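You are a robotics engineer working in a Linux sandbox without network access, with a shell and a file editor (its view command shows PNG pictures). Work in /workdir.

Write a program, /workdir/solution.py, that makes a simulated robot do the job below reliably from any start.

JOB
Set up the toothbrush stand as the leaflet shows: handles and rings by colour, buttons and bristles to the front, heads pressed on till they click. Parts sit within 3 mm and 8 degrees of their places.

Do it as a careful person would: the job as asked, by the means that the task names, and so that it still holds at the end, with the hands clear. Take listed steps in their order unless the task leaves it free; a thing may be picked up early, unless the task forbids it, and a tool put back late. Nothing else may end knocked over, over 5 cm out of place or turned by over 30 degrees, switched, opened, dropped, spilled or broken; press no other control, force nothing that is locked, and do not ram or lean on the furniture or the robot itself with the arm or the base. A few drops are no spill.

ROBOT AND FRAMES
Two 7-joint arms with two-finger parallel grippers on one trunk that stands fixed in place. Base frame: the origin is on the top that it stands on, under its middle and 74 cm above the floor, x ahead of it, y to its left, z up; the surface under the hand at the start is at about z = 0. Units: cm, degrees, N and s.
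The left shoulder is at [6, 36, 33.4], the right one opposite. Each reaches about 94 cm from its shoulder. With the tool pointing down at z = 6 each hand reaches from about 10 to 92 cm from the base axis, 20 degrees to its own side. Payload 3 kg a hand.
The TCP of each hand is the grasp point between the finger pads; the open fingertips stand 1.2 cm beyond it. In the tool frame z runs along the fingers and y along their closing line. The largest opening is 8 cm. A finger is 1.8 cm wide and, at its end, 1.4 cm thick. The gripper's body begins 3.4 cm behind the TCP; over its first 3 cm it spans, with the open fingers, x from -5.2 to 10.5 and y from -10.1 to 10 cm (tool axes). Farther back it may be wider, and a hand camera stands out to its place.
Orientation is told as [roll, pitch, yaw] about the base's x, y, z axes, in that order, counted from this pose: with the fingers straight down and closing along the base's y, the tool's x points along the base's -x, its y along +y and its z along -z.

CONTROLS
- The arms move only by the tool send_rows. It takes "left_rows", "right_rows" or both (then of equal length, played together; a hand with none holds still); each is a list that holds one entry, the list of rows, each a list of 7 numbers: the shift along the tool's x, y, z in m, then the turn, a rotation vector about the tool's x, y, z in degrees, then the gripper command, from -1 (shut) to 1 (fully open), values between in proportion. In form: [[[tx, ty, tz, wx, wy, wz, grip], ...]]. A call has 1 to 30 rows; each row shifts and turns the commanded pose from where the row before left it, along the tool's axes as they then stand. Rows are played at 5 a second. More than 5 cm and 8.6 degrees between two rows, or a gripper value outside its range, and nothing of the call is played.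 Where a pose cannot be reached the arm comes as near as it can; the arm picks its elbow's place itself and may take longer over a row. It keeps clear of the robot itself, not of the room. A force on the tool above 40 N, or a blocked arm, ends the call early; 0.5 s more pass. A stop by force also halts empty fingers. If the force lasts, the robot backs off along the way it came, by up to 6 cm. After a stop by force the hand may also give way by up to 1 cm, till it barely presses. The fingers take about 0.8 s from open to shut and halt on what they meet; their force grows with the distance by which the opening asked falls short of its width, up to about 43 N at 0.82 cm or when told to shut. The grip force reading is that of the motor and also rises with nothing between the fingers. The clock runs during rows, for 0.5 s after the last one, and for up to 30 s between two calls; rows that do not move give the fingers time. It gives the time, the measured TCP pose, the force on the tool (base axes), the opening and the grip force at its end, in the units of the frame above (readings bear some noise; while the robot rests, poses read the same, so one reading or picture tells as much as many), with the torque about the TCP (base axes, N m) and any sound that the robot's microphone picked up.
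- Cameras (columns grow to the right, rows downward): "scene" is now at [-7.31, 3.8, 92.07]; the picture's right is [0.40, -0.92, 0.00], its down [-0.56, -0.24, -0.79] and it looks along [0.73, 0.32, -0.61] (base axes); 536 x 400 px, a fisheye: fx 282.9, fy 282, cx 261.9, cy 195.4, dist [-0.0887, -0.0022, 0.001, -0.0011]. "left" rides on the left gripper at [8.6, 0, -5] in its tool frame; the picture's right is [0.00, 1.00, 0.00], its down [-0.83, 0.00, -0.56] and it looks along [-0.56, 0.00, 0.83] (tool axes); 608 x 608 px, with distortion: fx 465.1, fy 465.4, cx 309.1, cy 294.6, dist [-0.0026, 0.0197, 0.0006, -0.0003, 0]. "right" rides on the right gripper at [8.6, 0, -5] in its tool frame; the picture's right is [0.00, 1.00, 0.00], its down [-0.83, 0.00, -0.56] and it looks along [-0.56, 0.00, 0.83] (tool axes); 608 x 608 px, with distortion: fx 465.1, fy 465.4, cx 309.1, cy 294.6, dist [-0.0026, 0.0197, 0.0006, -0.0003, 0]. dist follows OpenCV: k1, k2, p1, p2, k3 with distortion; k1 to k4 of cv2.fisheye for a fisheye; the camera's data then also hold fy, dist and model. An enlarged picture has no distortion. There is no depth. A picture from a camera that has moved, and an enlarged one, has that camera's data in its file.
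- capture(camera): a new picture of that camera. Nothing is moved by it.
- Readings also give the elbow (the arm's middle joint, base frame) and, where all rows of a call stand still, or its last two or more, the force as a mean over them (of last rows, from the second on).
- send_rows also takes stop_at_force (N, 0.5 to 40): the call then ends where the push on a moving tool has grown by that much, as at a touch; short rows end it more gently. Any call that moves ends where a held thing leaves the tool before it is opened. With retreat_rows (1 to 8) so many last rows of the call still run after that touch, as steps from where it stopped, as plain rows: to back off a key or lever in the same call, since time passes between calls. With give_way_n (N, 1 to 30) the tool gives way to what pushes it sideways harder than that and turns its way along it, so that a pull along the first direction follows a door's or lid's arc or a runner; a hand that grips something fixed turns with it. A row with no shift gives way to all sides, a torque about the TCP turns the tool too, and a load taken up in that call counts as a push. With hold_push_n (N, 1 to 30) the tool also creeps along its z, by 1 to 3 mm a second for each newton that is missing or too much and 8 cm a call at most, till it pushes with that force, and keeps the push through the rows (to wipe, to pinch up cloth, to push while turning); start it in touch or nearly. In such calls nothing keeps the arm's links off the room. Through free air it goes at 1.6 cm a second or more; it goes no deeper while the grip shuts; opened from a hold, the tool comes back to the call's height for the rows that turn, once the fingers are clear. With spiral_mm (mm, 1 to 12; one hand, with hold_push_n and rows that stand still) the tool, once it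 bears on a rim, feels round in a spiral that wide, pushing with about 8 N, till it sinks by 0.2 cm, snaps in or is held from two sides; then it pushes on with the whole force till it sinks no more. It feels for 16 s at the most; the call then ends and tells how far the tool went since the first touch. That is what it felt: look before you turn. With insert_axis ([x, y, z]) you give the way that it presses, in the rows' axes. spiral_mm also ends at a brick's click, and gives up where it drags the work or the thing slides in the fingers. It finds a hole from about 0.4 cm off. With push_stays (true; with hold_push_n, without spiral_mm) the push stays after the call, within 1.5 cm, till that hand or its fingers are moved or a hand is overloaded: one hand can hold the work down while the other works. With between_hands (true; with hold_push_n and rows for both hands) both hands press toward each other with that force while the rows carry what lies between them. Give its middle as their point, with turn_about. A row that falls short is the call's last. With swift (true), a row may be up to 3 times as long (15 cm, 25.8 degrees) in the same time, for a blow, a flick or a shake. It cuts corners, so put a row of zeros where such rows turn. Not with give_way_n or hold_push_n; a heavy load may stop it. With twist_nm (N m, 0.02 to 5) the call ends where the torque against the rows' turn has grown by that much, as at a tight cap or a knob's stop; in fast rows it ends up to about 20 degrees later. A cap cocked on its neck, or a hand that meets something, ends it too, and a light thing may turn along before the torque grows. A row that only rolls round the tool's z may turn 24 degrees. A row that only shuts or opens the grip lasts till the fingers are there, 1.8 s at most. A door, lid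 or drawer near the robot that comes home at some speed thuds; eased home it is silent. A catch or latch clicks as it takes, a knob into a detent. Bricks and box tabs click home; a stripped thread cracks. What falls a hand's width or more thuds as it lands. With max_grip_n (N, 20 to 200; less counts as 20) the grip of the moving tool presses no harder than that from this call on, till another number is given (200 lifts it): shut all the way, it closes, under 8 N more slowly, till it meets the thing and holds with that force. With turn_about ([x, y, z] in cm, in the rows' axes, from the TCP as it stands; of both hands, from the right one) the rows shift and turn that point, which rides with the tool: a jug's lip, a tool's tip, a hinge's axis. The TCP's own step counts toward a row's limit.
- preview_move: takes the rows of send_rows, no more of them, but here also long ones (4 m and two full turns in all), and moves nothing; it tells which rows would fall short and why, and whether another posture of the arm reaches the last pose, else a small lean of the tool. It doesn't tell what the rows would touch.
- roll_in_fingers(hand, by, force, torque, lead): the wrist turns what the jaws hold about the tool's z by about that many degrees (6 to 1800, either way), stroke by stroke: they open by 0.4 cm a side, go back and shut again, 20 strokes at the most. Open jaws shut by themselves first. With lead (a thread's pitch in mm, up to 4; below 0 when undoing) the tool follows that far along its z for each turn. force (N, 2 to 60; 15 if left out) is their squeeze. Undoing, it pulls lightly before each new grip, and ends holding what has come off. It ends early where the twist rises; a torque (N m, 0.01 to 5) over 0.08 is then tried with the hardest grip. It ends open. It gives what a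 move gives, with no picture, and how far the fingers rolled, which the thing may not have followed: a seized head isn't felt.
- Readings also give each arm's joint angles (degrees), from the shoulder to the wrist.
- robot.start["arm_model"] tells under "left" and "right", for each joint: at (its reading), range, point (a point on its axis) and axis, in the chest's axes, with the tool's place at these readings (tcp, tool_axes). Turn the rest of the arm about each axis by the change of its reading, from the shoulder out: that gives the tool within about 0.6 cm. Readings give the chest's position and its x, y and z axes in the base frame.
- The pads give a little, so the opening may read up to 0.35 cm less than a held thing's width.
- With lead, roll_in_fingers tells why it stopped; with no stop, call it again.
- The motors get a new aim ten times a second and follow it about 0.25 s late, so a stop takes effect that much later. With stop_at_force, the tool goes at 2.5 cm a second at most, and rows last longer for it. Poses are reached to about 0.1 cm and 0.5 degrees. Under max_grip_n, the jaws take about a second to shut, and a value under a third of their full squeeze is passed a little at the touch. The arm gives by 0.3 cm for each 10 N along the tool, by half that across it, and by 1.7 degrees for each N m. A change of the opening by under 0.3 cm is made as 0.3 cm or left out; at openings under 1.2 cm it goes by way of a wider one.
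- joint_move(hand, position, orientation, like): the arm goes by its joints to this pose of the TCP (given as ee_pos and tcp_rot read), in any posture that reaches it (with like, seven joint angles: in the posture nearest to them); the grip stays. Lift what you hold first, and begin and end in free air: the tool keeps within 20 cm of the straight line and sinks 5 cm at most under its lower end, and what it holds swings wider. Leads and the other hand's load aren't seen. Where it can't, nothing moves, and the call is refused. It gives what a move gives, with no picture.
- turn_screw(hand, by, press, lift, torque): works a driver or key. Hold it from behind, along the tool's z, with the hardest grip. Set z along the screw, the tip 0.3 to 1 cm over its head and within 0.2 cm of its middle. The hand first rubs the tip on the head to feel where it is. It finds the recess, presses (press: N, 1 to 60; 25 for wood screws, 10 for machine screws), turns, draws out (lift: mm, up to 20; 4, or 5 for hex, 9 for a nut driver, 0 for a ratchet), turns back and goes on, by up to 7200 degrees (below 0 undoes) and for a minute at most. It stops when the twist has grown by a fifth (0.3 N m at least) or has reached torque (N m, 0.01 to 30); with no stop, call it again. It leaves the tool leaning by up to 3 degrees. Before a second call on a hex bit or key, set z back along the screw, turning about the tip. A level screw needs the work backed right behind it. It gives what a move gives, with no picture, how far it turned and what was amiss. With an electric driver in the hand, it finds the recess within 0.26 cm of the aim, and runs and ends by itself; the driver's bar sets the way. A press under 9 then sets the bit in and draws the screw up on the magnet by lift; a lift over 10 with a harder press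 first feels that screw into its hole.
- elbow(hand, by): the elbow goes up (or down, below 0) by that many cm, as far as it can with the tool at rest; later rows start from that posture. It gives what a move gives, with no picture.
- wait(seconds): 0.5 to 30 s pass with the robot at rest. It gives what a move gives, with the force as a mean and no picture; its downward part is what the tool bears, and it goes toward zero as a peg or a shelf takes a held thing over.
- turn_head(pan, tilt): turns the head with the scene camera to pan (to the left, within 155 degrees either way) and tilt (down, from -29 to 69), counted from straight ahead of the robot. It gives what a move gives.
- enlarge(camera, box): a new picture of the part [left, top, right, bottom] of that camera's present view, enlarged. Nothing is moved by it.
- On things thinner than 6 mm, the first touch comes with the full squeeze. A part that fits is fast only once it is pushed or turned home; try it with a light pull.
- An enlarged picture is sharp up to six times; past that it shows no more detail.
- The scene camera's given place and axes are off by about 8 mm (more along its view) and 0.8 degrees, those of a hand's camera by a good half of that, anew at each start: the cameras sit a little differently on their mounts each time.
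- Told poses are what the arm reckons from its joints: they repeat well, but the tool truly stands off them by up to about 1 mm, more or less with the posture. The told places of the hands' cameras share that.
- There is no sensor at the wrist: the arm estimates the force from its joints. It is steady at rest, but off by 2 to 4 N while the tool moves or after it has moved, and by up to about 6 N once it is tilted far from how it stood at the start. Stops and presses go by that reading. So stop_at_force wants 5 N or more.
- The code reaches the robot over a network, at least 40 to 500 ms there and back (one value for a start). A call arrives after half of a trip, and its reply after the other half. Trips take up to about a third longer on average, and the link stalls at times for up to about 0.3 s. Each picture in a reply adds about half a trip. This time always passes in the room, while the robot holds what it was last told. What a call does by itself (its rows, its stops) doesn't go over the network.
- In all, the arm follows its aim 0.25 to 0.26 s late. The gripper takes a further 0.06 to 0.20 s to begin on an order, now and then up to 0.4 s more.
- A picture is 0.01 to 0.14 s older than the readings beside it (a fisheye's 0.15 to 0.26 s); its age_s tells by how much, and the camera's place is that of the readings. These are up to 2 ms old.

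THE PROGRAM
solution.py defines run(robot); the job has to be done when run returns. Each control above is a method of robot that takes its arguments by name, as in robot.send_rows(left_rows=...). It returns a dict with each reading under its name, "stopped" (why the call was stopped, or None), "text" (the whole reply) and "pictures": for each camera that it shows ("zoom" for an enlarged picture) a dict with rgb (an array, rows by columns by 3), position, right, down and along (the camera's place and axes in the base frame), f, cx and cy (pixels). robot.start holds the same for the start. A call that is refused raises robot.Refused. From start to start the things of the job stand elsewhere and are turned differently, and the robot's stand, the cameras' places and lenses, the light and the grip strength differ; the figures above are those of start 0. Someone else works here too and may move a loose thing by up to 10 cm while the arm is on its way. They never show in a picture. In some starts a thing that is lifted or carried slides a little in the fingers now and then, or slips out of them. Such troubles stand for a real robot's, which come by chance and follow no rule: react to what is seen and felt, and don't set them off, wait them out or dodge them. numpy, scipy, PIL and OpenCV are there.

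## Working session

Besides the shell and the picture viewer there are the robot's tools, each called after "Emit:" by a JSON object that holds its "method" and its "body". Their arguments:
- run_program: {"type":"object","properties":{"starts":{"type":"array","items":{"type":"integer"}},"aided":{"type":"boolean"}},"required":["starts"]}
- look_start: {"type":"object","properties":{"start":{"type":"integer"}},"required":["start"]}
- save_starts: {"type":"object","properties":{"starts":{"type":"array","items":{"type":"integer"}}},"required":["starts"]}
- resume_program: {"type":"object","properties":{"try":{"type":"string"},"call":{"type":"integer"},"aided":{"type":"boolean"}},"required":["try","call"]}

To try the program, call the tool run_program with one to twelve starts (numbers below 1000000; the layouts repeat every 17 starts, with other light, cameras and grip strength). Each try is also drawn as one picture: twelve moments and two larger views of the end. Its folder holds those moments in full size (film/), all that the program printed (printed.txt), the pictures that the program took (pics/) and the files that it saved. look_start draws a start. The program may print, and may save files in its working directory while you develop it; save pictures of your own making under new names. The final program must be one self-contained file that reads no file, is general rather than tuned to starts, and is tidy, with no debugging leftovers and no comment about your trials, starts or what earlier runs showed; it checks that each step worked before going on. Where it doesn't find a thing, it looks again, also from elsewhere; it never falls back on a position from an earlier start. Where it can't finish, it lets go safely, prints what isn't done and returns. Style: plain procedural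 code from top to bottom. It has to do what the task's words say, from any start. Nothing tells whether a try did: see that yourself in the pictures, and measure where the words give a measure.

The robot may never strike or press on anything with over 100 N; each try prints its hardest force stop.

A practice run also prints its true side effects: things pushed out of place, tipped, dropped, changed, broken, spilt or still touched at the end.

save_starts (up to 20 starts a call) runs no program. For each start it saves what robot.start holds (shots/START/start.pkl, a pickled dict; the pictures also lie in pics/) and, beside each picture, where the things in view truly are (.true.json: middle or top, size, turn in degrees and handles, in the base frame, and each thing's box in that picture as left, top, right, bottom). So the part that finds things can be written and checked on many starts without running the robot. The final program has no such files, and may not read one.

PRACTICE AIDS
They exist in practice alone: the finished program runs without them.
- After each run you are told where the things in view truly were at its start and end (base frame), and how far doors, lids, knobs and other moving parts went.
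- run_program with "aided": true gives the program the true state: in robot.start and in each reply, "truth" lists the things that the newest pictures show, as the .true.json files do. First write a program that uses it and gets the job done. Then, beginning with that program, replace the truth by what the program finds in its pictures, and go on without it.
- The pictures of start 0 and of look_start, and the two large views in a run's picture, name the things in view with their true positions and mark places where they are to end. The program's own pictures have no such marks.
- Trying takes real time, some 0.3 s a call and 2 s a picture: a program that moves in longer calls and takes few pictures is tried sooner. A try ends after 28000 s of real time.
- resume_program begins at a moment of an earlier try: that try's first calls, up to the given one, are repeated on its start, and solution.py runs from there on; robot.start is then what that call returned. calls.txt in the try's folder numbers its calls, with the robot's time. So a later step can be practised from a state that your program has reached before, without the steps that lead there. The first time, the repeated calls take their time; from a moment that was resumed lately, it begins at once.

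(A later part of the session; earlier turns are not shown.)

Emit:
{"method": "run_program", "body": {"starts": [0,1,5,6,7,10,14,15,16,19], "aided": true}}

```text
start 0: the program ran to its end; ended at 79 s after 48 calls; force stops 0; side effects: none; picture: runs/011_start0/film.png
truly, at the start (base frame, cm): toothbrush handle middle [41.6, -25.5, 8.4], turned 90.0 degrees; marker ring middle [60.1, -18.0, 1.3], turned 90.0 degrees; travel cover middle [52.6, 23.0, 5.9], turned 90.0 degrees; toothbrush handle middle [41.6, -18.5, 8.4], turned 90.0 degrees; marker ring middle [60.1, -31.0, 1.3], turned 90.0 degrees; travel cover middle [52.6, 29.8, 5.9], turned 90.0 degrees; toothbrush handle middle [41.6, -32.5, 8.4], turned 90.0 degrees; marker ring middle [60.1, -24.5, 1.3], turned 90.0 degrees; travel cover middle [52.6, 36.6, 5.9], turned 90.0 degrees; rinsing cup middle [41.6, 24.0, 5.2], turned 90.0 degrees; rinsing cup middle [41.6, 35.0, 5.2], turned 90.0 degrees; toothpaste pump middle [61.6, 35.0, 7.7], turned 90.0 degrees; sand timer middle [60.6, 17.0, 5.2], turned 90.0 degrees; dental pick pot middle [60.6, 8.0, 4.1], turned 90.0 degrees; floss case middle [60.6, -3.0, 3.2], turned 90.0 degrees; brush head middle [51.7, -31.0, 4.4], turned 90.0 degrees
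truly, at the end (base frame, cm): toothbrush handle middle [41.6, -25.5, 8.4], turned 90.0 degrees; marker ring middle [60.1, -18.0, 1.3], turned 90.0 degrees; travel cover middle [52.6, 23.0, 5.9], turned 90.0 degrees; toothbrush handle middle [41.6, -18.5, 8.4], turned 90.0 degrees; marker ring middle [60.1, -31.0, 1.3], turned 90.0 degrees; travel cover middle [52.6, 29.8, 5.9], turned 90.0 degrees; toothbrush handle middle [41.6, -32.5, 8.4], turned 90.0 degrees; marker ring middle [60.1, -24.5, 1.3], turned 90.0 degrees; travel cover middle [52.6, 36.6, 5.9], turned 90.0 degrees; rinsing cup middle [41.6, 24.0, 5.2], turned 90.0 degrees; rinsing cup middle [41.6, 35.0, 5.2], turned 90.0 degrees; toothpaste pump middle [61.6, 35.0, 7.7], turned 90.0 degrees; sand timer middle [60.6, 17.0, 5.2], turned 90.0 degrees; dental pick pot middle [60.6, 8.0, 4.1], turned 90.0 degrees; floss case middle [60.6, -3.0, 3.2], turned 90.0 degrees; brush head middle [51.7, -31.0, 4.4], turned 90.0 degrees

start 1: the program ran to its end; ended at 74 s after 48 calls; force stops 0; side effects: none; picture: runs/011_start1/film.png
truly, at the start (base frame, cm): toothbrush handle middle [41.6, -25.5, 8.4], turned 90.0 degrees; marker ring middle [60.1, -18.0, 1.3], turned 90.0 degrees; travel cover middle [52.6, 23.0, 5.9], turned 90.0 degrees; toothbrush handle middle [41.6, -18.5, 8.4], turned 90.0 degrees; marker ring middle [60.1, -31.0, 1.3], turned 90.0 degrees; travel cover middle [52.6, 29.8, 5.9], turned 90.0 degrees; toothbrush handle middle [41.6, -32.5, 8.4], turned 90.0 degrees; marker ring middle [60.1, -24.5, 1.3], turned 90.0 degrees; travel cover middle [52.6, 36.6, 5.9], turned 90.0 degrees; rinsing cup middle [41.6, 24.0, 5.2], turned 90.0 degrees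; rinsing cup middle [41.6, 35.0, 5.2], turned 90.0 degrees; toothpaste pump middle [61.6, 35.0, 7.7], turned 90.0 degrees; sand timer middle [60.6, 17.0, 5.2], turned 90.0 degrees; dental pick pot middle [60.6, 8.0, 4.1], turned 90.0 degrees; floss case middle [60.6, -3.0, 3.2], turned 90.0 degrees; brush head middle [51.7, -31.0, 4.4], turned 90.0 degrees
truly, at the end (base frame, cm): toothbrush handle middle [41.6, -25.5, 8.4], turned 90.0 degrees; marker ring middle [60.1, -18.0, 1.3], turned 90.0 degrees; travel cover middle [52.6, 23.0, 5.9], turned 90.0 degrees; toothbrush handle middle [41.6, -18.5, 8.4], turned 90.0 degrees; marker ring middle [60.1, -31.0, 1.3], turned 90.0 degrees; travel cover middle [52.6, 29.8, 5.9], turned 90.0 degrees; toothbrush handle middle [41.6, -32.5, 8.4], turned 90.0 degrees; marker ring middle [60.1, -24.5, 1.3], turned 90.0 degrees; travel cover middle [52.6, 36.6, 5.9], turned 90.0 degrees; rinsing cup middle [41.6, 24.0, 5.2], turned 90.0 degrees; rinsing cup middle [41.6, 35.0, 5.2], turned 90.0 degrees; toothpaste pump middle [61.6, 35.0, 7.7], turned 90.0 degrees; sand timer middle [60.6, 17.0, 5.2], turned 90.0 degrees; dental pick pot middle [60.6, 8.0, 4.1], turned 90.0 degrees; floss case middle [60.6, -3.0, 3.2], turned 90.0 degrees; brush head middle [51.7, -31.0, 4.4], turned 90.0 degrees

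start 5: the program ran to its end; ended at 71 s after 48 calls; force stops 0; side effects: none; picture: runs/011_start5/film.png
truly, at the start (base frame, cm): toothbrush handle middle [41.6, -25.5, 8.4], turned 90.0 degrees; marker ring middle [60.1, -18.0, 1.3], turned 90.0 degrees; travel cover middle [52.6, 23.0, 5.9], turned 90.0 degrees; toothbrush handle middle [41.6, -18.5, 8.4], turned 90.0 degrees; marker ring middle [60.1, -31.0, 1.3], turned 90.0 degrees; travel cover middle [52.6, 29.8, 5.9], turned 90.0 degrees; toothbrush handle middle [41.6, -32.5, 8.4], turned 90.0 degrees; marker ring middle [60.1, -24.5, 1.3], turned 90.0 degrees; travel cover middle [52.6, 36.6, 5.9], turned 90.0 degrees; rinsing cup middle [41.6, 24.0, 5.2], turned 90.0 degrees; rinsing cup middle [41.6, 35.0, 5.2], turned 90.0 degrees; toothpaste pump middle [61.6, 35.0, 7.7], turned 90.0 degrees; sand timer middle [60.6, 17.0, 5.2], turned 90.0 degrees; dental pick pot middle [60.6, 8.0, 4.1], turned 90.0 degrees; floss case middle [60.6, -3.0, 3.2], turned 90.0 degrees; brush head middle [51.7, -31.0, 4.4], turned 90.0 degrees
truly, at the end (base frame, cm): toothbrush handle middle [41.6, -25.5, 8.4], turned 90.0 degrees; marker ring middle [60.1, -18.0, 1.3], turned 90.0 degrees; travel cover middle [52.6, 23.0, 5.9], turned 90.0 degrees; toothbrush handle middle [41.6, -18.5, 8.4], turned 90.0 degrees; marker ring middle [60.1, -31.0, 1.3], turned 90.0 degrees; travel cover middle [52.6, 29.8, 5.9], turned 90.0 degrees; toothbrush handle middle [41.6, -32.5, 8.4], turned 90.0 degrees; marker ring middle [60.1, -24.5, 1.3], turned 90.0 degrees; travel cover middle [52.6, 36.6, 5.9], turned 90.0 degrees; rinsing cup middle [41.6, 24.0, 5.2], turned 90.0 degrees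; rinsing cup middle [41.6, 35.0, 5.2], turned 90.0 degrees; toothpaste pump middle [61.6, 35.0, 7.7], turned 90.0 degrees; sand timer middle [60.6, 17.0, 5.2], turned 90.0 degrees; dental pick pot middle [60.6, 8.0, 4.1], turned 90.0 degrees; floss case middle [60.6, -3.0, 3.2], turned 90.0 degrees; brush head middle [51.7, -31.0, 4.4], turned 90.0 degrees

start 6: the program ran to its end; ended at 73 s after 48 calls; force stops 0; side effects: none; picture: runs/011_start6/film.png
truly, at the start (base frame, cm): toothbrush handle middle [41.6, -25.5, 8.4], turned 90.0 degrees; marker ring middle [60.1, -18.0, 1.3], turned 90.0 degrees; travel cover middle [52.6, 23.0, 5.9], turned 90.0 degrees; toothbrush handle middle [41.6, -18.5, 8.4], turned 90.0 degrees; marker ring middle [60.1, -31.0, 1.3], turned 90.0 degrees; travel cover middle [52.6, 29.8, 5.9], turned 90.0 degrees; toothbrush handle middle [41.6, -32.5, 8.4], turned 90.0 degrees; marker ring middle [60.1, -24.5, 1.3], turned 90.0 degrees; travel cover middle [52.6, 36.6, 5.9], turned 90.0 degrees; rinsing cup middle [41.6, 24.0, 5.2], turned 90.0 degrees; rinsing cup middle [41.6, 35.0, 5.2], turned 90.0 degrees; toothpaste pump middle [61.6, 35.0, 7.7], turned 90.0 degrees; sand timer middle [60.6, 17.0, 5.2], turned 90.0 degrees; dental pick pot middle [60.6, 8.0, 4.1], turned 90.0 degrees; floss case middle [60.6, -3.0, 3.2], turned 90.0 degrees; brush head middle [51.7, -31.0, 4.4], turned 90.0 degrees
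truly, at the end (base frame, cm): toothbrush handle middle [41.6, -25.5, 8.4], turned 90.0 degrees; marker ring middle [60.1, -18.0, 1.3], turned 90.0 degrees; travel cover middle [52.6, 23.0, 5.9], turned 90.0 degrees; toothbrush handle middle [41.6, -18.5, 8.4], turned 90.0 degrees; marker ring middle [60.1, -31.0, 1.3], turned 90.0 degrees; travel cover middle [52.6, 29.8, 5.9], turned 90.0 degrees; toothbrush handle middle [41.6, -32.5, 8.4], turned 90.0 degrees; marker ring middle [60.1, -24.5, 1.3], turned 90.0 degrees; travel cover middle [52.6, 36.6, 5.9], turned 90.0 degrees; rinsing cup middle [41.6, 24.0, 5.2], turned 90.0 degrees; rinsing cup middle [41.6, 35.0, 5.2], turned 90.0 degrees; toothpaste pump middle [61.6, 35.0, 7.7], turned 90.0 degrees; sand timer middle [60.6, 17.0, 5.2], turned 90.0 degrees; dental pick pot middle [60.6, 8.0, 4.1], turned 90.0 degrees; floss case middle [60.6, -3.0, 3.2], turned 90.0 degrees; brush head middle [51.7, -31.0, 4.4], turned 90.0 degrees

start 7: the program ran to its end; ended at 75 s after 48 calls; force stops 0; side effects: none; picture: runs/011_start7/film.png
truly, at the start (base frame, cm): toothbrush handle middle [41.6, -35.5, 8.4], turned 90.0 degrees; marker ring middle [60.1, -28.0, 1.3], turned 90.0 degrees; travel cover middle [52.6, 13.0, 5.9], turned 90.0 degrees; toothbrush handle middle [41.6, -28.5, 8.4], turned 90.0 degrees; marker ring middle [60.1, -41.0, 1.3], turned 90.0 degrees; travel cover middle [52.6, 19.8, 5.9], turned 90.0 degrees; toothbrush handle middle [41.6, -42.5, 8.4], turned 90.0 degrees; marker ring middle [60.1, -34.5, 1.3], turned 90.0 degrees; travel cover middle [52.6, 26.6, 5.9], turned 90.0 degrees; rinsing cup middle [41.6, 14.0, 5.2], turned 90.0 degrees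; rinsing cup middle [41.6, 25.0, 5.2], turned 90.0 degrees; toothpaste pump middle [61.6, 25.0, 7.7], turned 90.0 degrees; sand timer middle [60.6, 7.0, 5.2], turned 90.0 degrees; dental pick pot middle [60.6, -2.0, 4.1], turned 90.0 degrees; floss case middle [60.6, -13.0, 3.2], turned 90.0 degrees; brush head middle [51.7, -41.0, 4.4], turned 90.0 degrees
truly, at the end (base frame, cm): toothbrush handle middle [41.6, -35.5, 8.4], turned 90.0 degrees; marker ring middle [60.1, -28.0, 1.3], turned 90.0 degrees; travel cover middle [52.6, 13.0, 5.9], turned 90.0 degrees; toothbrush handle middle [41.6, -28.5, 8.4], turned 90.0 degrees; marker ring middle [60.1, -41.0, 1.3], turned 90.0 degrees; travel cover middle [52.6, 19.8, 5.9], turned 90.0 degrees; toothbrush handle middle [41.6, -42.5, 8.4], turned 90.0 degrees; marker ring middle [60.1, -34.5, 1.3], turned 90.0 degrees; travel cover middle [52.6, 26.6, 5.9], turned 90.0 degrees; rinsing cup middle [41.6, 14.0, 5.2], turned 90.0 degrees; rinsing cup middle [41.6, 25.0, 5.2], turned 90.0 degrees; toothpaste pump middle [61.6, 25.0, 7.7], turned 90.0 degrees; sand timer middle [60.6, 7.0, 5.2], turned 90.0 degrees; dental pick pot middle [60.6, -2.0, 4.1], turned 90.0 degrees; floss case middle [60.6, -13.0, 3.2], turned 90.0 degrees; brush head middle [51.7, -41.0, 4.4], turned 90.0 degrees

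start 10: the program ran to its end; ended at 70 s after 48 calls; force stops 0; side effects: none; picture: runs/011_start10/film.png
truly, at the start (base frame, cm): toothbrush handle middle [41.6, -15.5, 8.4], turned 90.0 degrees; marker ring middle [60.1, -8.0, 1.3], turned 90.0 degrees; travel cover middle [52.6, 33.0, 5.9], turned 90.0 degrees; toothbrush handle middle [41.6, -8.5, 8.4], turned 90.0 degrees; marker ring middle [60.1, -21.0, 1.3], turned 90.0 degrees; travel cover middle [52.6, 39.8, 5.9], turned 90.0 degrees; toothbrush handle middle [41.6, -22.5, 8.4], turned 90.0 degrees; marker ring middle [60.1, -14.5, 1.3], turned 90.0 degrees; travel cover middle [52.6, 46.6, 5.9], turned 90.0 degrees; rinsing cup middle [41.6, 34.0, 5.2], turned 90.0 degrees; rinsing cup middle [41.6, 45.0, 5.2], turned 90.0 degrees; toothpaste pump middle [61.6, 45.0, 7.7], turned 90.0 degrees; sand timer middle [60.6, 27.0, 5.2], turned 90.0 degrees; dental pick pot middle [60.6, 18.0, 4.1], turned 90.0 degrees; floss case middle [60.6, 7.0, 3.2], turned 90.0 degrees; brush head middle [51.7, -21.0, 4.4], turned 90.0 degrees
truly, at the end (base frame, cm): toothbrush handle middle [41.6, -15.5, 8.4], turned 90.0 degrees; marker ring middle [60.1, -8.0, 1.3], turned 90.0 degrees; travel cover middle [52.6, 33.0, 5.9], turned 90.0 degrees; toothbrush handle middle [41.6, -8.5, 8.4], turned 90.0 degrees; marker ring middle [60.1, -21.0, 1.3], turned 90.0 degrees; travel cover middle [52.6, 39.8, 5.9], turned 90.0 degrees; toothbrush handle middle [41.6, -22.5, 8.4], turned 90.0 degrees; marker ring middle [60.1, -14.5, 1.3], turned 90.0 degrees; travel cover middle [52.6, 46.6, 5.9], turned 90.0 degrees; rinsing cup middle [41.6, 34.0, 5.2], turned 90.0 degrees; rinsing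 cup middle [41.6, 45.0, 5.2], turned 90.0 degrees; toothpaste pump middle [61.6, 45.0, 7.7], turned 90.0 degrees; sand timer middle [60.6, 27.0, 5.2], turned 90.0 degrees; dental pick pot middle [60.6, 18.0, 4.1], turned 90.0 degrees; floss case middle [60.6, 7.0, 3.2], turned 90.0 degrees; brush head middle [51.7, -21.0, 4.4], turned 90.0 degrees

start 14: the program ran to its end; ended at 79 s after 48 calls; force stops 0; side effects: none; picture: runs/011_start14/film.png
truly, at the start (base frame, cm): toothbrush handle middle [18.5, -12.1, 8.4], turned 45.0 degrees; travel cover middle [60.5, 14.4, 5.9], turned 45.0 degrees; toothbrush handle middle [23.4, -7.1, 8.4], turned 45.0 degrees; travel cover middle [65.3, 19.2, 5.9], turned 45.0 degrees; toothbrush handle middle [13.5, -17.0, 8.4], turned 45.0 degrees; travel cover middle [70.2, 24.0, 5.9], turned 45.0 degrees; rinsing cup middle [53.5, 22.9, 5.2], turned 45.0 degrees; rinsing cup middle [61.2, 30.7, 5.2], turned 45.0 degrees; toothpaste pump middle [75.4, 16.5, 7.7], turned 45.0 degrees; sand timer middle [61.9, 4.5, 5.2], turned 45.0 degrees; dental pick pot middle [55.6, -1.9, 4.1], turned 45.0 degrees; floss case middle [47.8, -9.6, 3.2], turned 45.0 degrees; brush head middle [21.7, -23.1, 4.4], turned 45.0 degrees; toothbrush leaflet middle [28.8, 31.4, 13.3], turned 53.0 degrees; teal t-shirt middle [77.2, 41.1, 3.2], its own corners (two of the hem, then the upper outer ends) [[82.5, 47.0, 0.1], [78.0, 41.3, 0.1], [66.8, 44.6, 0.1], [86.6, 39.5, 0.1]], the middle of its top edge [69.7, 36.8, 0.5], 21% lying open; toothbrush stand middle [41.1, 4.2, 2.8], turned 45.0 degrees
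truly, at the end (base frame, cm): toothbrush handle middle [18.5, -12.1, 8.4], turned 45.0 degrees; marker ring middle [36.8, -19.9, 1.3], turned 45.0 degrees; travel cover middle [60.5, 14.4, 5.9], turned 45.0 degrees; toothbrush handle middle [23.4, -7.1, 8.4], turned 45.0 degrees; marker ring middle [27.6, -29.1, 1.3], turned 45.0 degrees; travel cover middle [65.3, 19.2, 5.9], turned 45.0 degrees; toothbrush handle middle [13.5, -17.0, 8.4], turned 45.0 degrees; marker ring middle [32.2, -24.5, 1.3], turned 45.0 degrees; travel cover middle [70.2, 24.0, 5.9], turned 45.0 degrees; rinsing cup middle [53.5, 22.9, 5.2], turned 45.0 degrees; rinsing cup middle [61.2, 30.7, 5.2], turned 45.0 degrees; toothpaste pump middle [75.4, 16.5, 7.7], turned 45.0 degrees; sand timer middle [61.9, 4.5, 5.2], turned 45.0 degrees; dental pick pot middle [55.6, -1.9, 4.1], turned 45.0 degrees; floss case middle [47.8, -9.6, 3.2], turned 45.0 degrees; brush head middle [21.7, -23.1, 4.4], turned 45.0 degrees

start 15: the program ran to its end; ended at 79 s after 48 calls; force stops 0; side effects: none; picture: runs/011_start15/film.png
truly, at the start (base frame, cm): toothbrush handle middle [18.5, -12.1, 8.4], turned 45.0 degrees; travel cover middle [60.5, 14.4, 5.9], turned 45.0 degrees; toothbrush handle middle [23.4, -7.1, 8.4], turned 45.0 degrees; travel cover middle [65.3, 19.2, 5.9], turned 45.0 degrees; toothbrush handle middle [13.5, -17.0, 8.4], turned 45.0 degrees; travel cover middle [70.1, 24.0, 5.9], turned 45.0 degrees; rinsing cup middle [53.5, 22.9, 5.2], turned 45.0 degrees; rinsing cup middle [61.2, 30.7, 5.2], turned 45.0 degrees; toothpaste pump middle [75.4, 16.5, 7.7], turned 45.0 degrees; sand timer middle [61.9, 4.5, 5.2], turned 45.0 degrees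; dental pick pot middle [55.6, -1.8, 4.1], turned 45.0 degrees; floss case middle [47.8, -9.6, 3.2], turned 45.0 degrees; toothbrush leaflet middle [29.5, 30.5, 13.3], turned 48.0 degrees; toothbrush stand middle [41.1, 4.2, 2.8], turned 45.0 degrees; toothbrush board middle [45.0, 0.3, 1.3], turned 45.0 degrees; teal t-shirt middle [77.2, 41.1, 3.2], its own corners (two of the hem, then the upper outer ends) [[82.5, 47.0, 0.1], [78.0, 41.3, 0.1], [66.8, 44.6, 0.1], [86.5, 39.6, 0.1]], the middle of its top edge [69.7, 36.8, 0.5], 21% lying open
truly, at the end (base frame, cm): toothbrush handle middle [18.5, -12.1, 8.4], turned 45.0 degrees; marker ring middle [36.8, -19.9, 1.3], turned 45.0 degrees; travel cover middle [60.5, 14.4, 5.9], turned 45.0 degrees; toothbrush handle middle [23.4, -7.1, 8.4], turned 45.0 degrees; marker ring middle [27.6, -29.1, 1.3], turned 45.0 degrees; travel cover middle [65.3, 19.2, 5.9], turned 45.0 degrees; toothbrush handle middle [13.5, -17.0, 8.4], turned 45.0 degrees; marker ring middle [32.2, -24.5, 1.3], turned 45.0 degrees; travel cover middle [70.1, 24.0, 5.9], turned 45.0 degrees; rinsing cup middle [53.5, 22.9, 5.2], turned 45.0 degrees; rinsing cup middle [61.2, 30.7, 5.2], turned 45.0 degrees; toothpaste pump middle [75.4, 16.5, 7.7], turned 45.0 degrees; sand timer middle [61.9, 4.5, 5.2], turned 45.0 degrees; dental pick pot middle [55.6, -1.8, 4.1], turned 45.0 degrees; floss case middle [47.8, -9.6, 3.2], turned 45.0 degrees; brush head middle [21.7, -23.1, 4.4], turned 45.0 degrees

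start 16: the program ran to its end; ended at 81 s after 48 calls; force stops 0; side effects: none; picture: runs/011_start16/film.png
truly, at the start (base frame, cm): toothbrush handle middle [18.5, -12.1, 8.4], turned 45.0 degrees; travel cover middle [60.5, 14.4, 5.9], turned 45.0 degrees; toothbrush handle middle [23.4, -7.1, 8.4], turned 45.0 degrees; travel cover middle [65.3, 19.2, 5.9], turned 45.0 degrees; toothbrush handle middle [13.5, -17.0, 8.4], turned 45.0 degrees; travel cover middle [70.2, 24.0, 5.9], turned 45.0 degrees; rinsing cup middle [53.5, 22.9, 5.2], turned 45.0 degrees; rinsing cup middle [61.2, 30.7, 5.2], turned 45.0 degrees; toothpaste pump middle [75.4, 16.5, 7.7], turned 45.0 degrees; sand timer middle [61.9, 4.5, 5.2], turned 45.0 degrees; dental pick pot middle [55.6, -1.9, 4.1], turned 45.0 degrees; floss case middle [47.8, -9.6, 3.2], turned 45.0 degrees; brush head middle [21.7, -23.1, 4.4], turned 45.0 degrees; teal t-shirt middle [77.2, 41.1, 3.2], its own corners (two of the hem, then the upper outer ends) [[82.5, 47.0, 0.1], [78.0, 41.3, 0.1], [66.8, 44.6, 0.1], [86.6, 39.5, 0.1]], the middle of its top edge [69.7, 36.8, 0.5], 21% lying open; toothbrush leaflet middle [28.9, 32.7, 13.3], turned 51.0 degrees; toothbrush stand middle [41.1, 4.2, 2.8], turned 45.0 degrees
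truly, at the end (base frame, cm): toothbrush handle middle [18.5, -12.1, 8.4], turned 45.0 degrees; marker ring middle [36.8, -19.9, 1.3], turned 45.0 degrees; travel cover middle [60.5, 14.4, 5.9], turned 45.0 degrees; toothbrush handle middle [23.4, -7.1, 8.4], turned 45.0 degrees; marker ring middle [27.6, -29.1, 1.3], turned 45.0 degrees; travel cover middle [65.3, 19.2, 5.9], turned 45.0 degrees; toothbrush handle middle [13.5, -17.0, 8.4], turned 45.0 degrees; marker ring middle [32.2, -24.5, 1.3], turned 45.0 degrees; travel cover middle [70.2, 24.0, 5.9], turned 45.0 degrees; rinsing cup middle [53.5, 22.9, 5.2], turned 45.0 degrees; rinsing cup middle [61.2, 30.7, 5.2], turned 45.0 degrees; toothpaste pump middle [75.4, 16.5, 7.7], turned 45.0 degrees; sand timer middle [61.9, 4.5, 5.2], turned 45.0 degrees; dental pick pot middle [55.6, -1.9, 4.1], turned 45.0 degrees; floss case middle [47.8, -9.6, 3.2], turned 45.0 degrees; brush head middle [21.7, -23.1, 4.4], turned 45.0 degrees

start 19: the program ran to its end; ended at 77 s after 48 calls; force stops 0; side effects: none; picture: runs/011_start19/film.png
truly, at the start (base frame, cm): toothbrush handle middle [41.6, -25.5, 8.4], turned 90.0 degrees; marker ring middle [60.1, -18.0, 1.3], turned 90.0 degrees; travel cover middle [52.6, 23.0, 5.9], turned 90.0 degrees; toothbrush handle middle [41.6, -18.5, 8.4], turned 90.0 degrees; marker ring middle [60.1, -31.0, 1.3], turned 90.0 degrees; travel cover middle [52.6, 29.8, 5.9], turned 90.0 degrees; toothbrush handle middle [41.6, -32.5, 8.4], turned 90.0 degrees; marker ring middle [60.1, -24.5, 1.3], turned 90.0 degrees; travel cover middle [52.6, 36.6, 5.9], turned 90.0 degrees; rinsing cup middle [41.6, 24.0, 5.2], turned 90.0 degrees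; rinsing cup middle [41.6, 35.0, 5.2], turned 90.0 degrees; toothpaste pump middle [61.6, 35.0, 7.7], turned 90.0 degrees; sand timer middle [60.6, 17.0, 5.2], turned 90.0 degrees; dental pick pot middle [60.6, 8.0, 4.1], turned 90.0 degrees; floss case middle [60.6, -3.0, 3.2], turned 90.0 degrees; brush head middle [51.7, -31.0, 4.4], turned 90.0 degrees
truly, at the end (base frame, cm): toothbrush handle middle [41.6, -25.5, 8.4], turned 90.0 degrees; marker ring middle [60.1, -18.0, 1.3], turned 90.0 degrees; travel cover middle [52.6, 23.0, 5.9], turned 90.0 degrees; toothbrush handle middle [41.6, -18.5, 8.4], turned 90.0 degrees; marker ring middle [60.1, -31.0, 1.3], turned 90.0 degrees; travel cover middle [52.6, 29.8, 5.9], turned 90.0 degrees; toothbrush handle middle [41.6, -32.5, 8.4], turned 90.0 degrees; marker ring middle [60.1, -24.5, 1.3], turned 90.0 degrees; travel cover middle [52.6, 36.6, 5.9], turned 90.0 degrees; rinsing cup middle [41.6, 24.0, 5.2], turned 90.0 degrees; rinsing cup middle [41.6, 35.0, 5.2], turned 90.0 degrees; toothpaste pump middle [61.6, 35.0, 7.7], turned 90.0 degrees; sand timer middle [60.6, 17.0, 5.2], turned 90.0 degrees; dental pick pot middle [60.6, 8.0, 4.1], turned 90.0 degrees; floss case middle [60.6, -3.0, 3.2], turned 90.0 degrees; brush head middle [51.7, -31.0, 4.4], turned 90.0 degrees
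```

```bash
cd /workdir; ls; ls dev runs | head -100; cat dev/base.py dev/geo.py
```

```text
dev
pics
runs
shots
solution.py
src
start0
view
dev:
base.py
cal1.py
collect.py
exp1.py
exp2.py
geo.py
m180.py
meas.py
mont.py
rect.py

runs:
002_start1
003_start0
004_start0
005_start0
006_start0
007_start0
008_start0
009_start1
009_start2
009_start3
009_start4
009_start5
009_start6
009_start8
009_start9
010_start10206
010_start11908
010_start13609
010_start15311
010_start1701
010_start17012
010_start3402
010_start5103
010_start6804
010_start8505
011_start0
011_start1
011_start10
011_start14
011_start15
011_start16
011_start19
011_start5
011_start6
011_start7
import numpy as np, cv2, json, pickle
from scipy.spatial.transform import Rotation as Rot
R0=np.diag([-1.,1.,-1.])
def rot(rpy): return Rot.from_euler('xyz',rpy,degrees=True).as_matrix()@R0
def pose(r,h): return np.array(r[h+'_ee_pos'],float), rot(r[h+'_tcp_rot'])
def rows_to(p,R,p2,R2,g,step=4.0,turn=8.0,nmin=1):
    rv=Rot.from_matrix(R.T@R2).as_rotvec(degrees=True)
    n=max(nmin,int(np.ceil(max(np.linalg.norm(p2-p)/step,np.linalg.norm(rv)/turn))))
    out=[];Rc=R.copy();dR=Rot.from_rotvec(rv/n,degrees=True).as_matrix()
    for i in range(n):
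        out.append([*(Rc.T@(p2-p)/n/100).tolist(),*(rv/n).tolist(),g]);Rc=Rc@dR
    return out
class S: last=None; cmd={}; g={'left':1,'right':1}; robot=None; quiet=False
def init(robot):
    S.last=robot.start;S.robot=robot
    for h in ('left','right'):
        S.cmd[h]=pose(S.last,h);S.g[h]=float(np.clip(S.last[h+'_grip_width']/4-1,-1,1))
def show(h,tag):
    r=S.last;p,R=pose(r,h);c,C=S.cmd[h]
    print(tag,h[0],np.round(c,2).tolist(),'err',np.round(p-c,2).tolist(),np.round(Rot.from_matrix(R@C.T).as_rotvec(degrees=True),1).tolist(),'F',r[h+'_force'],'w',r[h+'_grip_width'],r[h+'_grasp_force'],'j',np.round(r[h+'_joint angles']).astype(int).tolist(),r['stopped'] or '',r['clock'],[l for l in r['text'].split('\n') if 'sound' in l or 'heard' in l] or '')
def go(h,p2,rpy=None,w=None,step=4.0,turn=8.0,hold=0,tag='go',**kw):
    p,R=S.cmd[h];R2=R if rpy is None else rot(rpy)
    if w is not None: S.g[h]=w/4-1
    p2=p if p2 is None else np.array(p2,float)
    rows=rows_to(p,R,p2,R2,S.g[h],step,turn)+[[0]*6+[S.g[h]]]*hold
    S.cmd[h]=(p2,R2)
    for i in range(0,len(rows),30):
        S.last=S.robot.send_rows(**{h+'_rows':[rows[i:i+30]]},**kw)
        if S.last['stopped']: break
    if not S.quiet or S.last['stopped'] or tag!='go': show(h,tag)
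    if S.last['stopped']: S.cmd[h]=pose(S.last,h)
    return S.last
import numpy as np, cv2, json, glob
from scipy.spatial.transform import Rotation as Rot
from scipy.optimize import least_squares
def load(f):
    p=json.load(open(f[:-4]+'.json')); p['rgb']=cv2.imread(f)[:,:,::-1].copy()
    for k in ['position','right','down','along']: p[k]=np.array(p[k],float)
    return p
def cam(p,c=np.zeros(6)):
    A=np.stack([p['right'],p['down'],p['along']],1)
    return p['position']+A@c[:3], A@Rot.from_rotvec(c[3:],degrees=True).as_matrix()
def proj(p,X,c=np.zeros(6)):
    o,A=cam(p,c); Y=(np.atleast_2d(X)-o)@A
    x=Y[:,0]/Y[:,2];y=Y[:,1]/Y[:,2]
    if p.get('model')=='fisheye':
        k=p['dist'];r=np.hypot(x,y)+1e-9;t=np.arctan2(np.hypot(Y[:,0],Y[:,1]),Y[:,2]);td=t*(1+k[0]*t**2+k[1]*t**4+k[2]*t**6+k[3]*t**8)
        rr=np.hypot(Y[:,0],Y[:,1])+1e-9;x,y=Y[:,0]/rr*td,Y[:,1]/rr*td
    elif 'dist' in p:
        k1,k2,p1,p2,k3=p['dist'];r2=x*x+y*y;s=1+k1*r2+k2*r2**2+k3*r2**3
        x,y=x*s+2*p1*x*y+p2*(r2+2*x*x),y*s+p1*(r2+2*y*y)+2*p2*x*y
    return np.stack([p['f']*x+p['cx'],p.get('fy',p['f'])*y+p['cy']],1)
```

```bash
cd /workdir; cat dev/collect.py dev/exp2.py; cat dev/rect.py dev/mont.py dev/m180.py; ls runs/011_start0 runs/011_start0/pics
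```

```text
def things(r):
    t=r.get('truth',[]);return t['things'] if isinstance(t,dict) else t
SH={'left':np.array([6,36.]),'right':np.array([6,-36.])}
def az(h,p): d=np.array(p[:2])-SH[h];return np.degrees(np.arctan2(d[1],d[0]))
def u(a): return np.array([np.cos(np.radians(a)),np.sin(np.radians(a)),0])
def run(robot):
    init(robot);S.quiet=False
    LOG=open('log.txt','w');import sys;sys.stdout=LOG
    t=[t for t in things(robot.start) if 'pot' in t['name']][0];fr=t['yaw']-90
    O=np.array(t['centre'])-14.5*u(fr)-6*u(fr+90);O[2]=3
    robot.turn_head(pan=0,tilt=58)
    for cx,cy in ((.5,.5),(.28,.5),(.72,.5)):
        robot.enlarge(camera='scene',box=[int(536*cx-90),int(400*cy-67),int(536*cx+90),int(400*cy+67)])
    Y={'left':0,'right':0}
    def mv(h,p,yaw,tilt):
        n=int(abs(yaw-Y[h])//150)+1;p0=S.cmd[h][0];y0=Y[h]
        for k in range(1,n+1): go(h,p0+(np.array(p)-p0)*k/n,[0,-tilt,y0+(yaw-y0)*k/n],hold=2)
        Y[h]=yaw
    def view(h,X,yaw,tilt,z):
        a=np.radians(tilt);ch=z+5*np.cos(a)-8.6*np.sin(a);back=8.6*np.cos(a)+5*np.sin(a)
        p=X+u(yaw)*(back-(ch-X[2])*np.tan(np.radians(25+tilt)));p[2]=z
        mv(h,p,yaw,tilt);robot.capture(camera=h)
    def yawfor(h,X,j7): return az(h,X)+(j7 if h=='left' else -j7)
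    mv('left',[38,60,40],0,0);mv('right',[38,-60,40],0,0)
    for h in ('left','right'):
        mv(h,[*(O[:2]+(SH[h]-O[:2])*.1),36],yawfor(h,O,0),0)
        for j7,tl,z in ((60,0,24),(0,-20,24),(-55,0,28),(-110,22,24),(-165,0,23)): view(h,O,yawfor(h,O,j7),tl,z)
        sg=1 if h=='left' else -1
        for L,j7 in ((0,-165),(sg*26,-165),(sg*26,-100)):
            X=O+5.5*u(fr)+L*u(fr+90);mv(h,[*S.cmd[h][0][:2],33],Y[h],0);view(h,X,yawfor(h,X,j7),0,33)
        mv(h,[38,sg*60,40],yawfor(h,[38,sg*60],-100),0)
    LOG.flush()
import sys,builtins
LOG=open('log.txt','w')
def print(*a): builtins.print(*a,file=LOG,flush=True)
def things(r):
    t=r.get('truth',[]);return t['things'] if isinstance(t,dict) else t
def near(r,name,p):
    L=[t for t in things(r) if name in t['name'] and 'centre' in t]
    return min(L,key=lambda t:np.linalg.norm(np.array(t['centre'])-p)) if L else None
def run(robot):
    init(robot);S.quiet=True
    O=np.array([46.1,2.02]);Z=0
    H=dict(cup=8.5,floss=4.6,pump=13.6,pot=6.4,timer=8.6,handle=15,ring=.8,head=6.9,cover=10)
    def cap(h,name,p,tag):
        r=robot.capture(camera=h);t=near(r,name,p)
        if t is None: print('   ',tag,'NOT SEEN');return None
        d=np.array(t['centre'])-p
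        print('   ',tag,np.round(d,2).tolist(),t['yaw'],t['tilt'],'<<<<<<' if np.linalg.norm(d)>.33 or t['tilt']>2 else '');return t
    def sync(h): S.cmd[h]=(pose(S.last,h)[0],S.cmd[h][1])
    def job(h,name,src,dst,z0,z1,g,w,depth,safe,tilt=0,press=False):
        o=[0,-tilt,180 if h=='right' else -179.99]
        src=np.array(src,float);dst=O+dst
        print('==',name,S.last['clock'])
        go(h,[*S.cmd[h][0][:2],safe+g]);go(h,[*src,safe+g],o,w=min(8,w+2),hold=2);sync(h)
        go(h,[*src,z0+g+Z+3.5]);go(h,[*src,z0+g+Z],step=1,hold=1,stop_at_force=8)
        t=cap(h,name,[*src,z0+H[name]/2],'pre')
        if t is not None and np.linalg.norm(np.array(t['centre'][:2])-src)>.35 and t['tilt']<10:
            src=np.array(t['centre'][:2]);go(h,[*S.cmd[h][0][:2],safe+g]);go(h,[*src,safe+g]);go(h,[*src,z0+g+Z+3.5]);go(h,[*src,z0+g+Z],step=1,hold=1,stop_at_force=8)
        go(h,None,w=0,hold=2,max_grip_n=200,tag='grip')
        go(h,[*src,z0+g+Z+3],step=1);go(h,[*src,safe+g],step=3)
        go(h,[*dst,safe+g],step=3,hold=2);sync(h);go(h,[*dst,z1+depth+g+Z+1],step=2,hold=1,tag='hover')
        t=cap(h,name,pose(S.last,h)[0]+[0,0,H[name]/2-g],'held')
        if press:
            go(h,[*dst,z1+g+Z+.3],step=.3,stop_at_force=7,tag='down')
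            go(h,None,hold=14,hold_push_n=28,tag='press');sync(h)
        else: go(h,[*dst,z1+g+Z],step=.3,stop_at_force=7,tag='down')
        go(h,None,w=min(8,w+1.2),hold=2)
        go(h,S.cmd[h][0]+[0,0,4],step=1.5)
    go('right',[55,-35,35],[0,0,90]);go('right',[55,-35,35],[0,0,180])
    go('left',[55,25,35],[0,0,-90]);go('left',[55,25,35],[0,0,-179.99])
    job('left','cup',[41.6,24],[-3.6,-10.5],.9,2.3,7.4,5.6,.8,12)
    job('left','cup',[41.6,35],[-3.6,-3],.9,2.3,7.4,5.6,.8,12)
    job('left','floss',[60.6,-3],[-3.6,10.8],.9,2.3,4.0,4.2,1.4,12)
    job('left','pump',[61.6,35],[-3.6,4.2],.9,2.3,11,3.6,1.6,12)
    job('left','pot',[60.6,8],[2.6,11.5],.9,2.3,5.7,3.2,1.4,14)
    job('left','timer',[60.6,17],[2.6,6.4],.9,2.3,7.9,2.1,1.6,13,tilt=25)
    go('left',S.cmd['left'][0]+[0,0,15]);go('left',[55,40,35],[0,0,-179.99])
    for y,d in((-18.5,-5),(-25.5,-11),(-32.5,1)): job('right','handle',[41.6,y],[2.6,d],.9,2.3,12.0,2.7,2.4,19)
    for y,d in((-18,-11),(-24.5,1),(-31,-5)): job('right','ring',[60.1,y],[2.6,d],.9,14.7,1.35,2,2.6,19)
    for y,d in((-18,-11),(-24.5,-5),(-31,1)): job('right','head',[51.6,y],[2.6,d],.9,15.5,3.9,1.4,1.8,24,press=True)
    go('right',S.cmd['right'][0]+[0,0,10]);go('right',[55,-35,35])
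    for y,d in((23,-11),(29.8,-5),(36.6,1)): job('left','cover',[52.6,y],[2.6,d],.9,13.5,9.3,2.9,9,25)
    go('left',S.cmd['left'][0]+[0,0,5]);go('left',[64,0,22],[0,-30,-179.99]);r=robot.capture(camera='left')
    print([(t['name'][-6:],t['centre'],t.get('yaw'),t.get('tilt')) for t in things(r)])
import sys;sys.path.insert(0,'dev')
from geo import *
CR0=np.array([0.161,-0.497,-0.762,0.248,0.125,0.334])
def rect(p,c,o,u,v,ur,vr,s,grid=1.0):
    # plane o + a*u + b*v ; a to the right, b upward
    a=np.arange(ur[0],ur[1],1/s);b=np.arange(vr[1],vr[0],-1/s);A,B=np.meshgrid(a,b)
    X=np.array(o)+A[...,None]*np.array(u)+B[...,None]*np.array(v)
    q=proj(p,X.reshape(-1,3),c).reshape(*A.shape,2).astype(np.float32)
    im=cv2.remap(p['rgb'],q[...,0],q[...,1],cv2.INTER_CUBIC).copy()
    ov=im.copy()
    for t in np.arange(np.ceil(ur[0]/grid)*grid,ur[1],grid):
        x=int(round((t-ur[0])*s));cv2.line(ov,(x,0),(x,im.shape[0]),(255,255,0),1)
    for t in np.arange(np.ceil(vr[0]/grid)*grid,vr[1],grid):
        y=int(round((vr[1]-t)*s));cv2.line(ov,(0,y),(im.shape[1],y),(255,255,0),1)
    im=cv2.addWeighted(im,.7,ov,.3,0)
    for t in np.arange(np.ceil(ur[0]),ur[1],1): cv2.putText(im,'%g'%t,(int((t-ur[0])*s)+1,10),0,.35,(0,0,0),1)
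    for t in np.arange(np.ceil(vr[0]),vr[1],1): cv2.putText(im,'%g'%t,(1,int((vr[1]-t)*s)-1),0,.35,(0,0,0),1)
    return im
def save(ims,f,axis=1):
    if axis==1:
        h=max(i.shape[0] for i in ims);ims=[np.pad(i,((0,h-i.shape[0]),(0,4),(0,0))) for i in ims]
    else:
        w=max(i.shape[1] for i in ims);ims=[np.pad(i,((0,4),(0,w-i.shape[1]),(0,0))) for i in ims]
    cv2.imwrite(f,np.concatenate(ims,axis)[:,:,::-1])
if __name__=='__main__':
    p=load('runs/006_start0/pics/029_right.png')
    save([rect(p,CR0,[46.1,2,z],[0,1,0],[-1,0,0],(-16,16),(-8,8),40) for z in (3.0,4.7)],'view/a.png',0)
import sys
from PIL import Image
def mont(files,out,cols,scale=1):
    ims=[Image.open(f).convert('RGB') for f in files]
    ims=[i.resize((int(i.width*scale),int(i.height*scale)),Image.LANCZOS) for i in ims]
    w=max(i.width for i in ims);h=max(i.height for i in ims)
    rows=(len(ims)+cols-1)//cols
    M=Image.new('RGB',(w*cols,h*rows))
    for k,i in enumerate(ims): M.paste(i,((k%cols)*w,(k//cols)*h))
    M.save(out)
if __name__=='__main__':
    mont(sys.argv[4:],sys.argv[1],int(sys.argv[2]),float(sys.argv[3]))
import sys
from PIL import Image
out,cols,scale=sys.argv[1],int(sys.argv[2]),float(sys.argv[3])
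ims=[Image.open(f).convert('RGB').rotate(180) for f in sys.argv[4:]]
ims=[i.resize((int(i.width*scale),int(i.height*scale)),Image.LANCZOS) for i in ims]
w=max(i.width for i in ims);h=max(i.height for i in ims)
rows=(len(ims)+cols-1)//cols
M=Image.new('RGB',(w*cols,h*rows))
for k,i in enumerate(ims): M.paste(i,((k%cols)*w,(k//cols)*h))
M.save(out)
runs/011_start0:
calls.txt
film
film.png
log.txt
pics
printed.txt
solution.py

runs/011_start0/pics:
000_left.json
000_left.png
000_right.json
000_right.png
000_scene.json
000_scene.png
002_zoom.json
002_zoom.png
003_zoom.json
003_zoom.png
004_zoom.json
004_zoom.png
011_left.json
011_left.png
014_left.json
014_left.png
016_left.json
016_left.png
019_left.json
019_left.png
021_left.json
021_left.png
025_left.json
025_left.png
029_left.json
029_left.png
032_left.json
032_left.png
038_right.json
038_right.png
040_right.json
040_right.png
043_right.json
043_right.png
045_right.json
045_right.png
048_right.json
048_right.png
051_right.json
051_right.png
055_right.json
055_right.png
059_right.json
059_right.png
```

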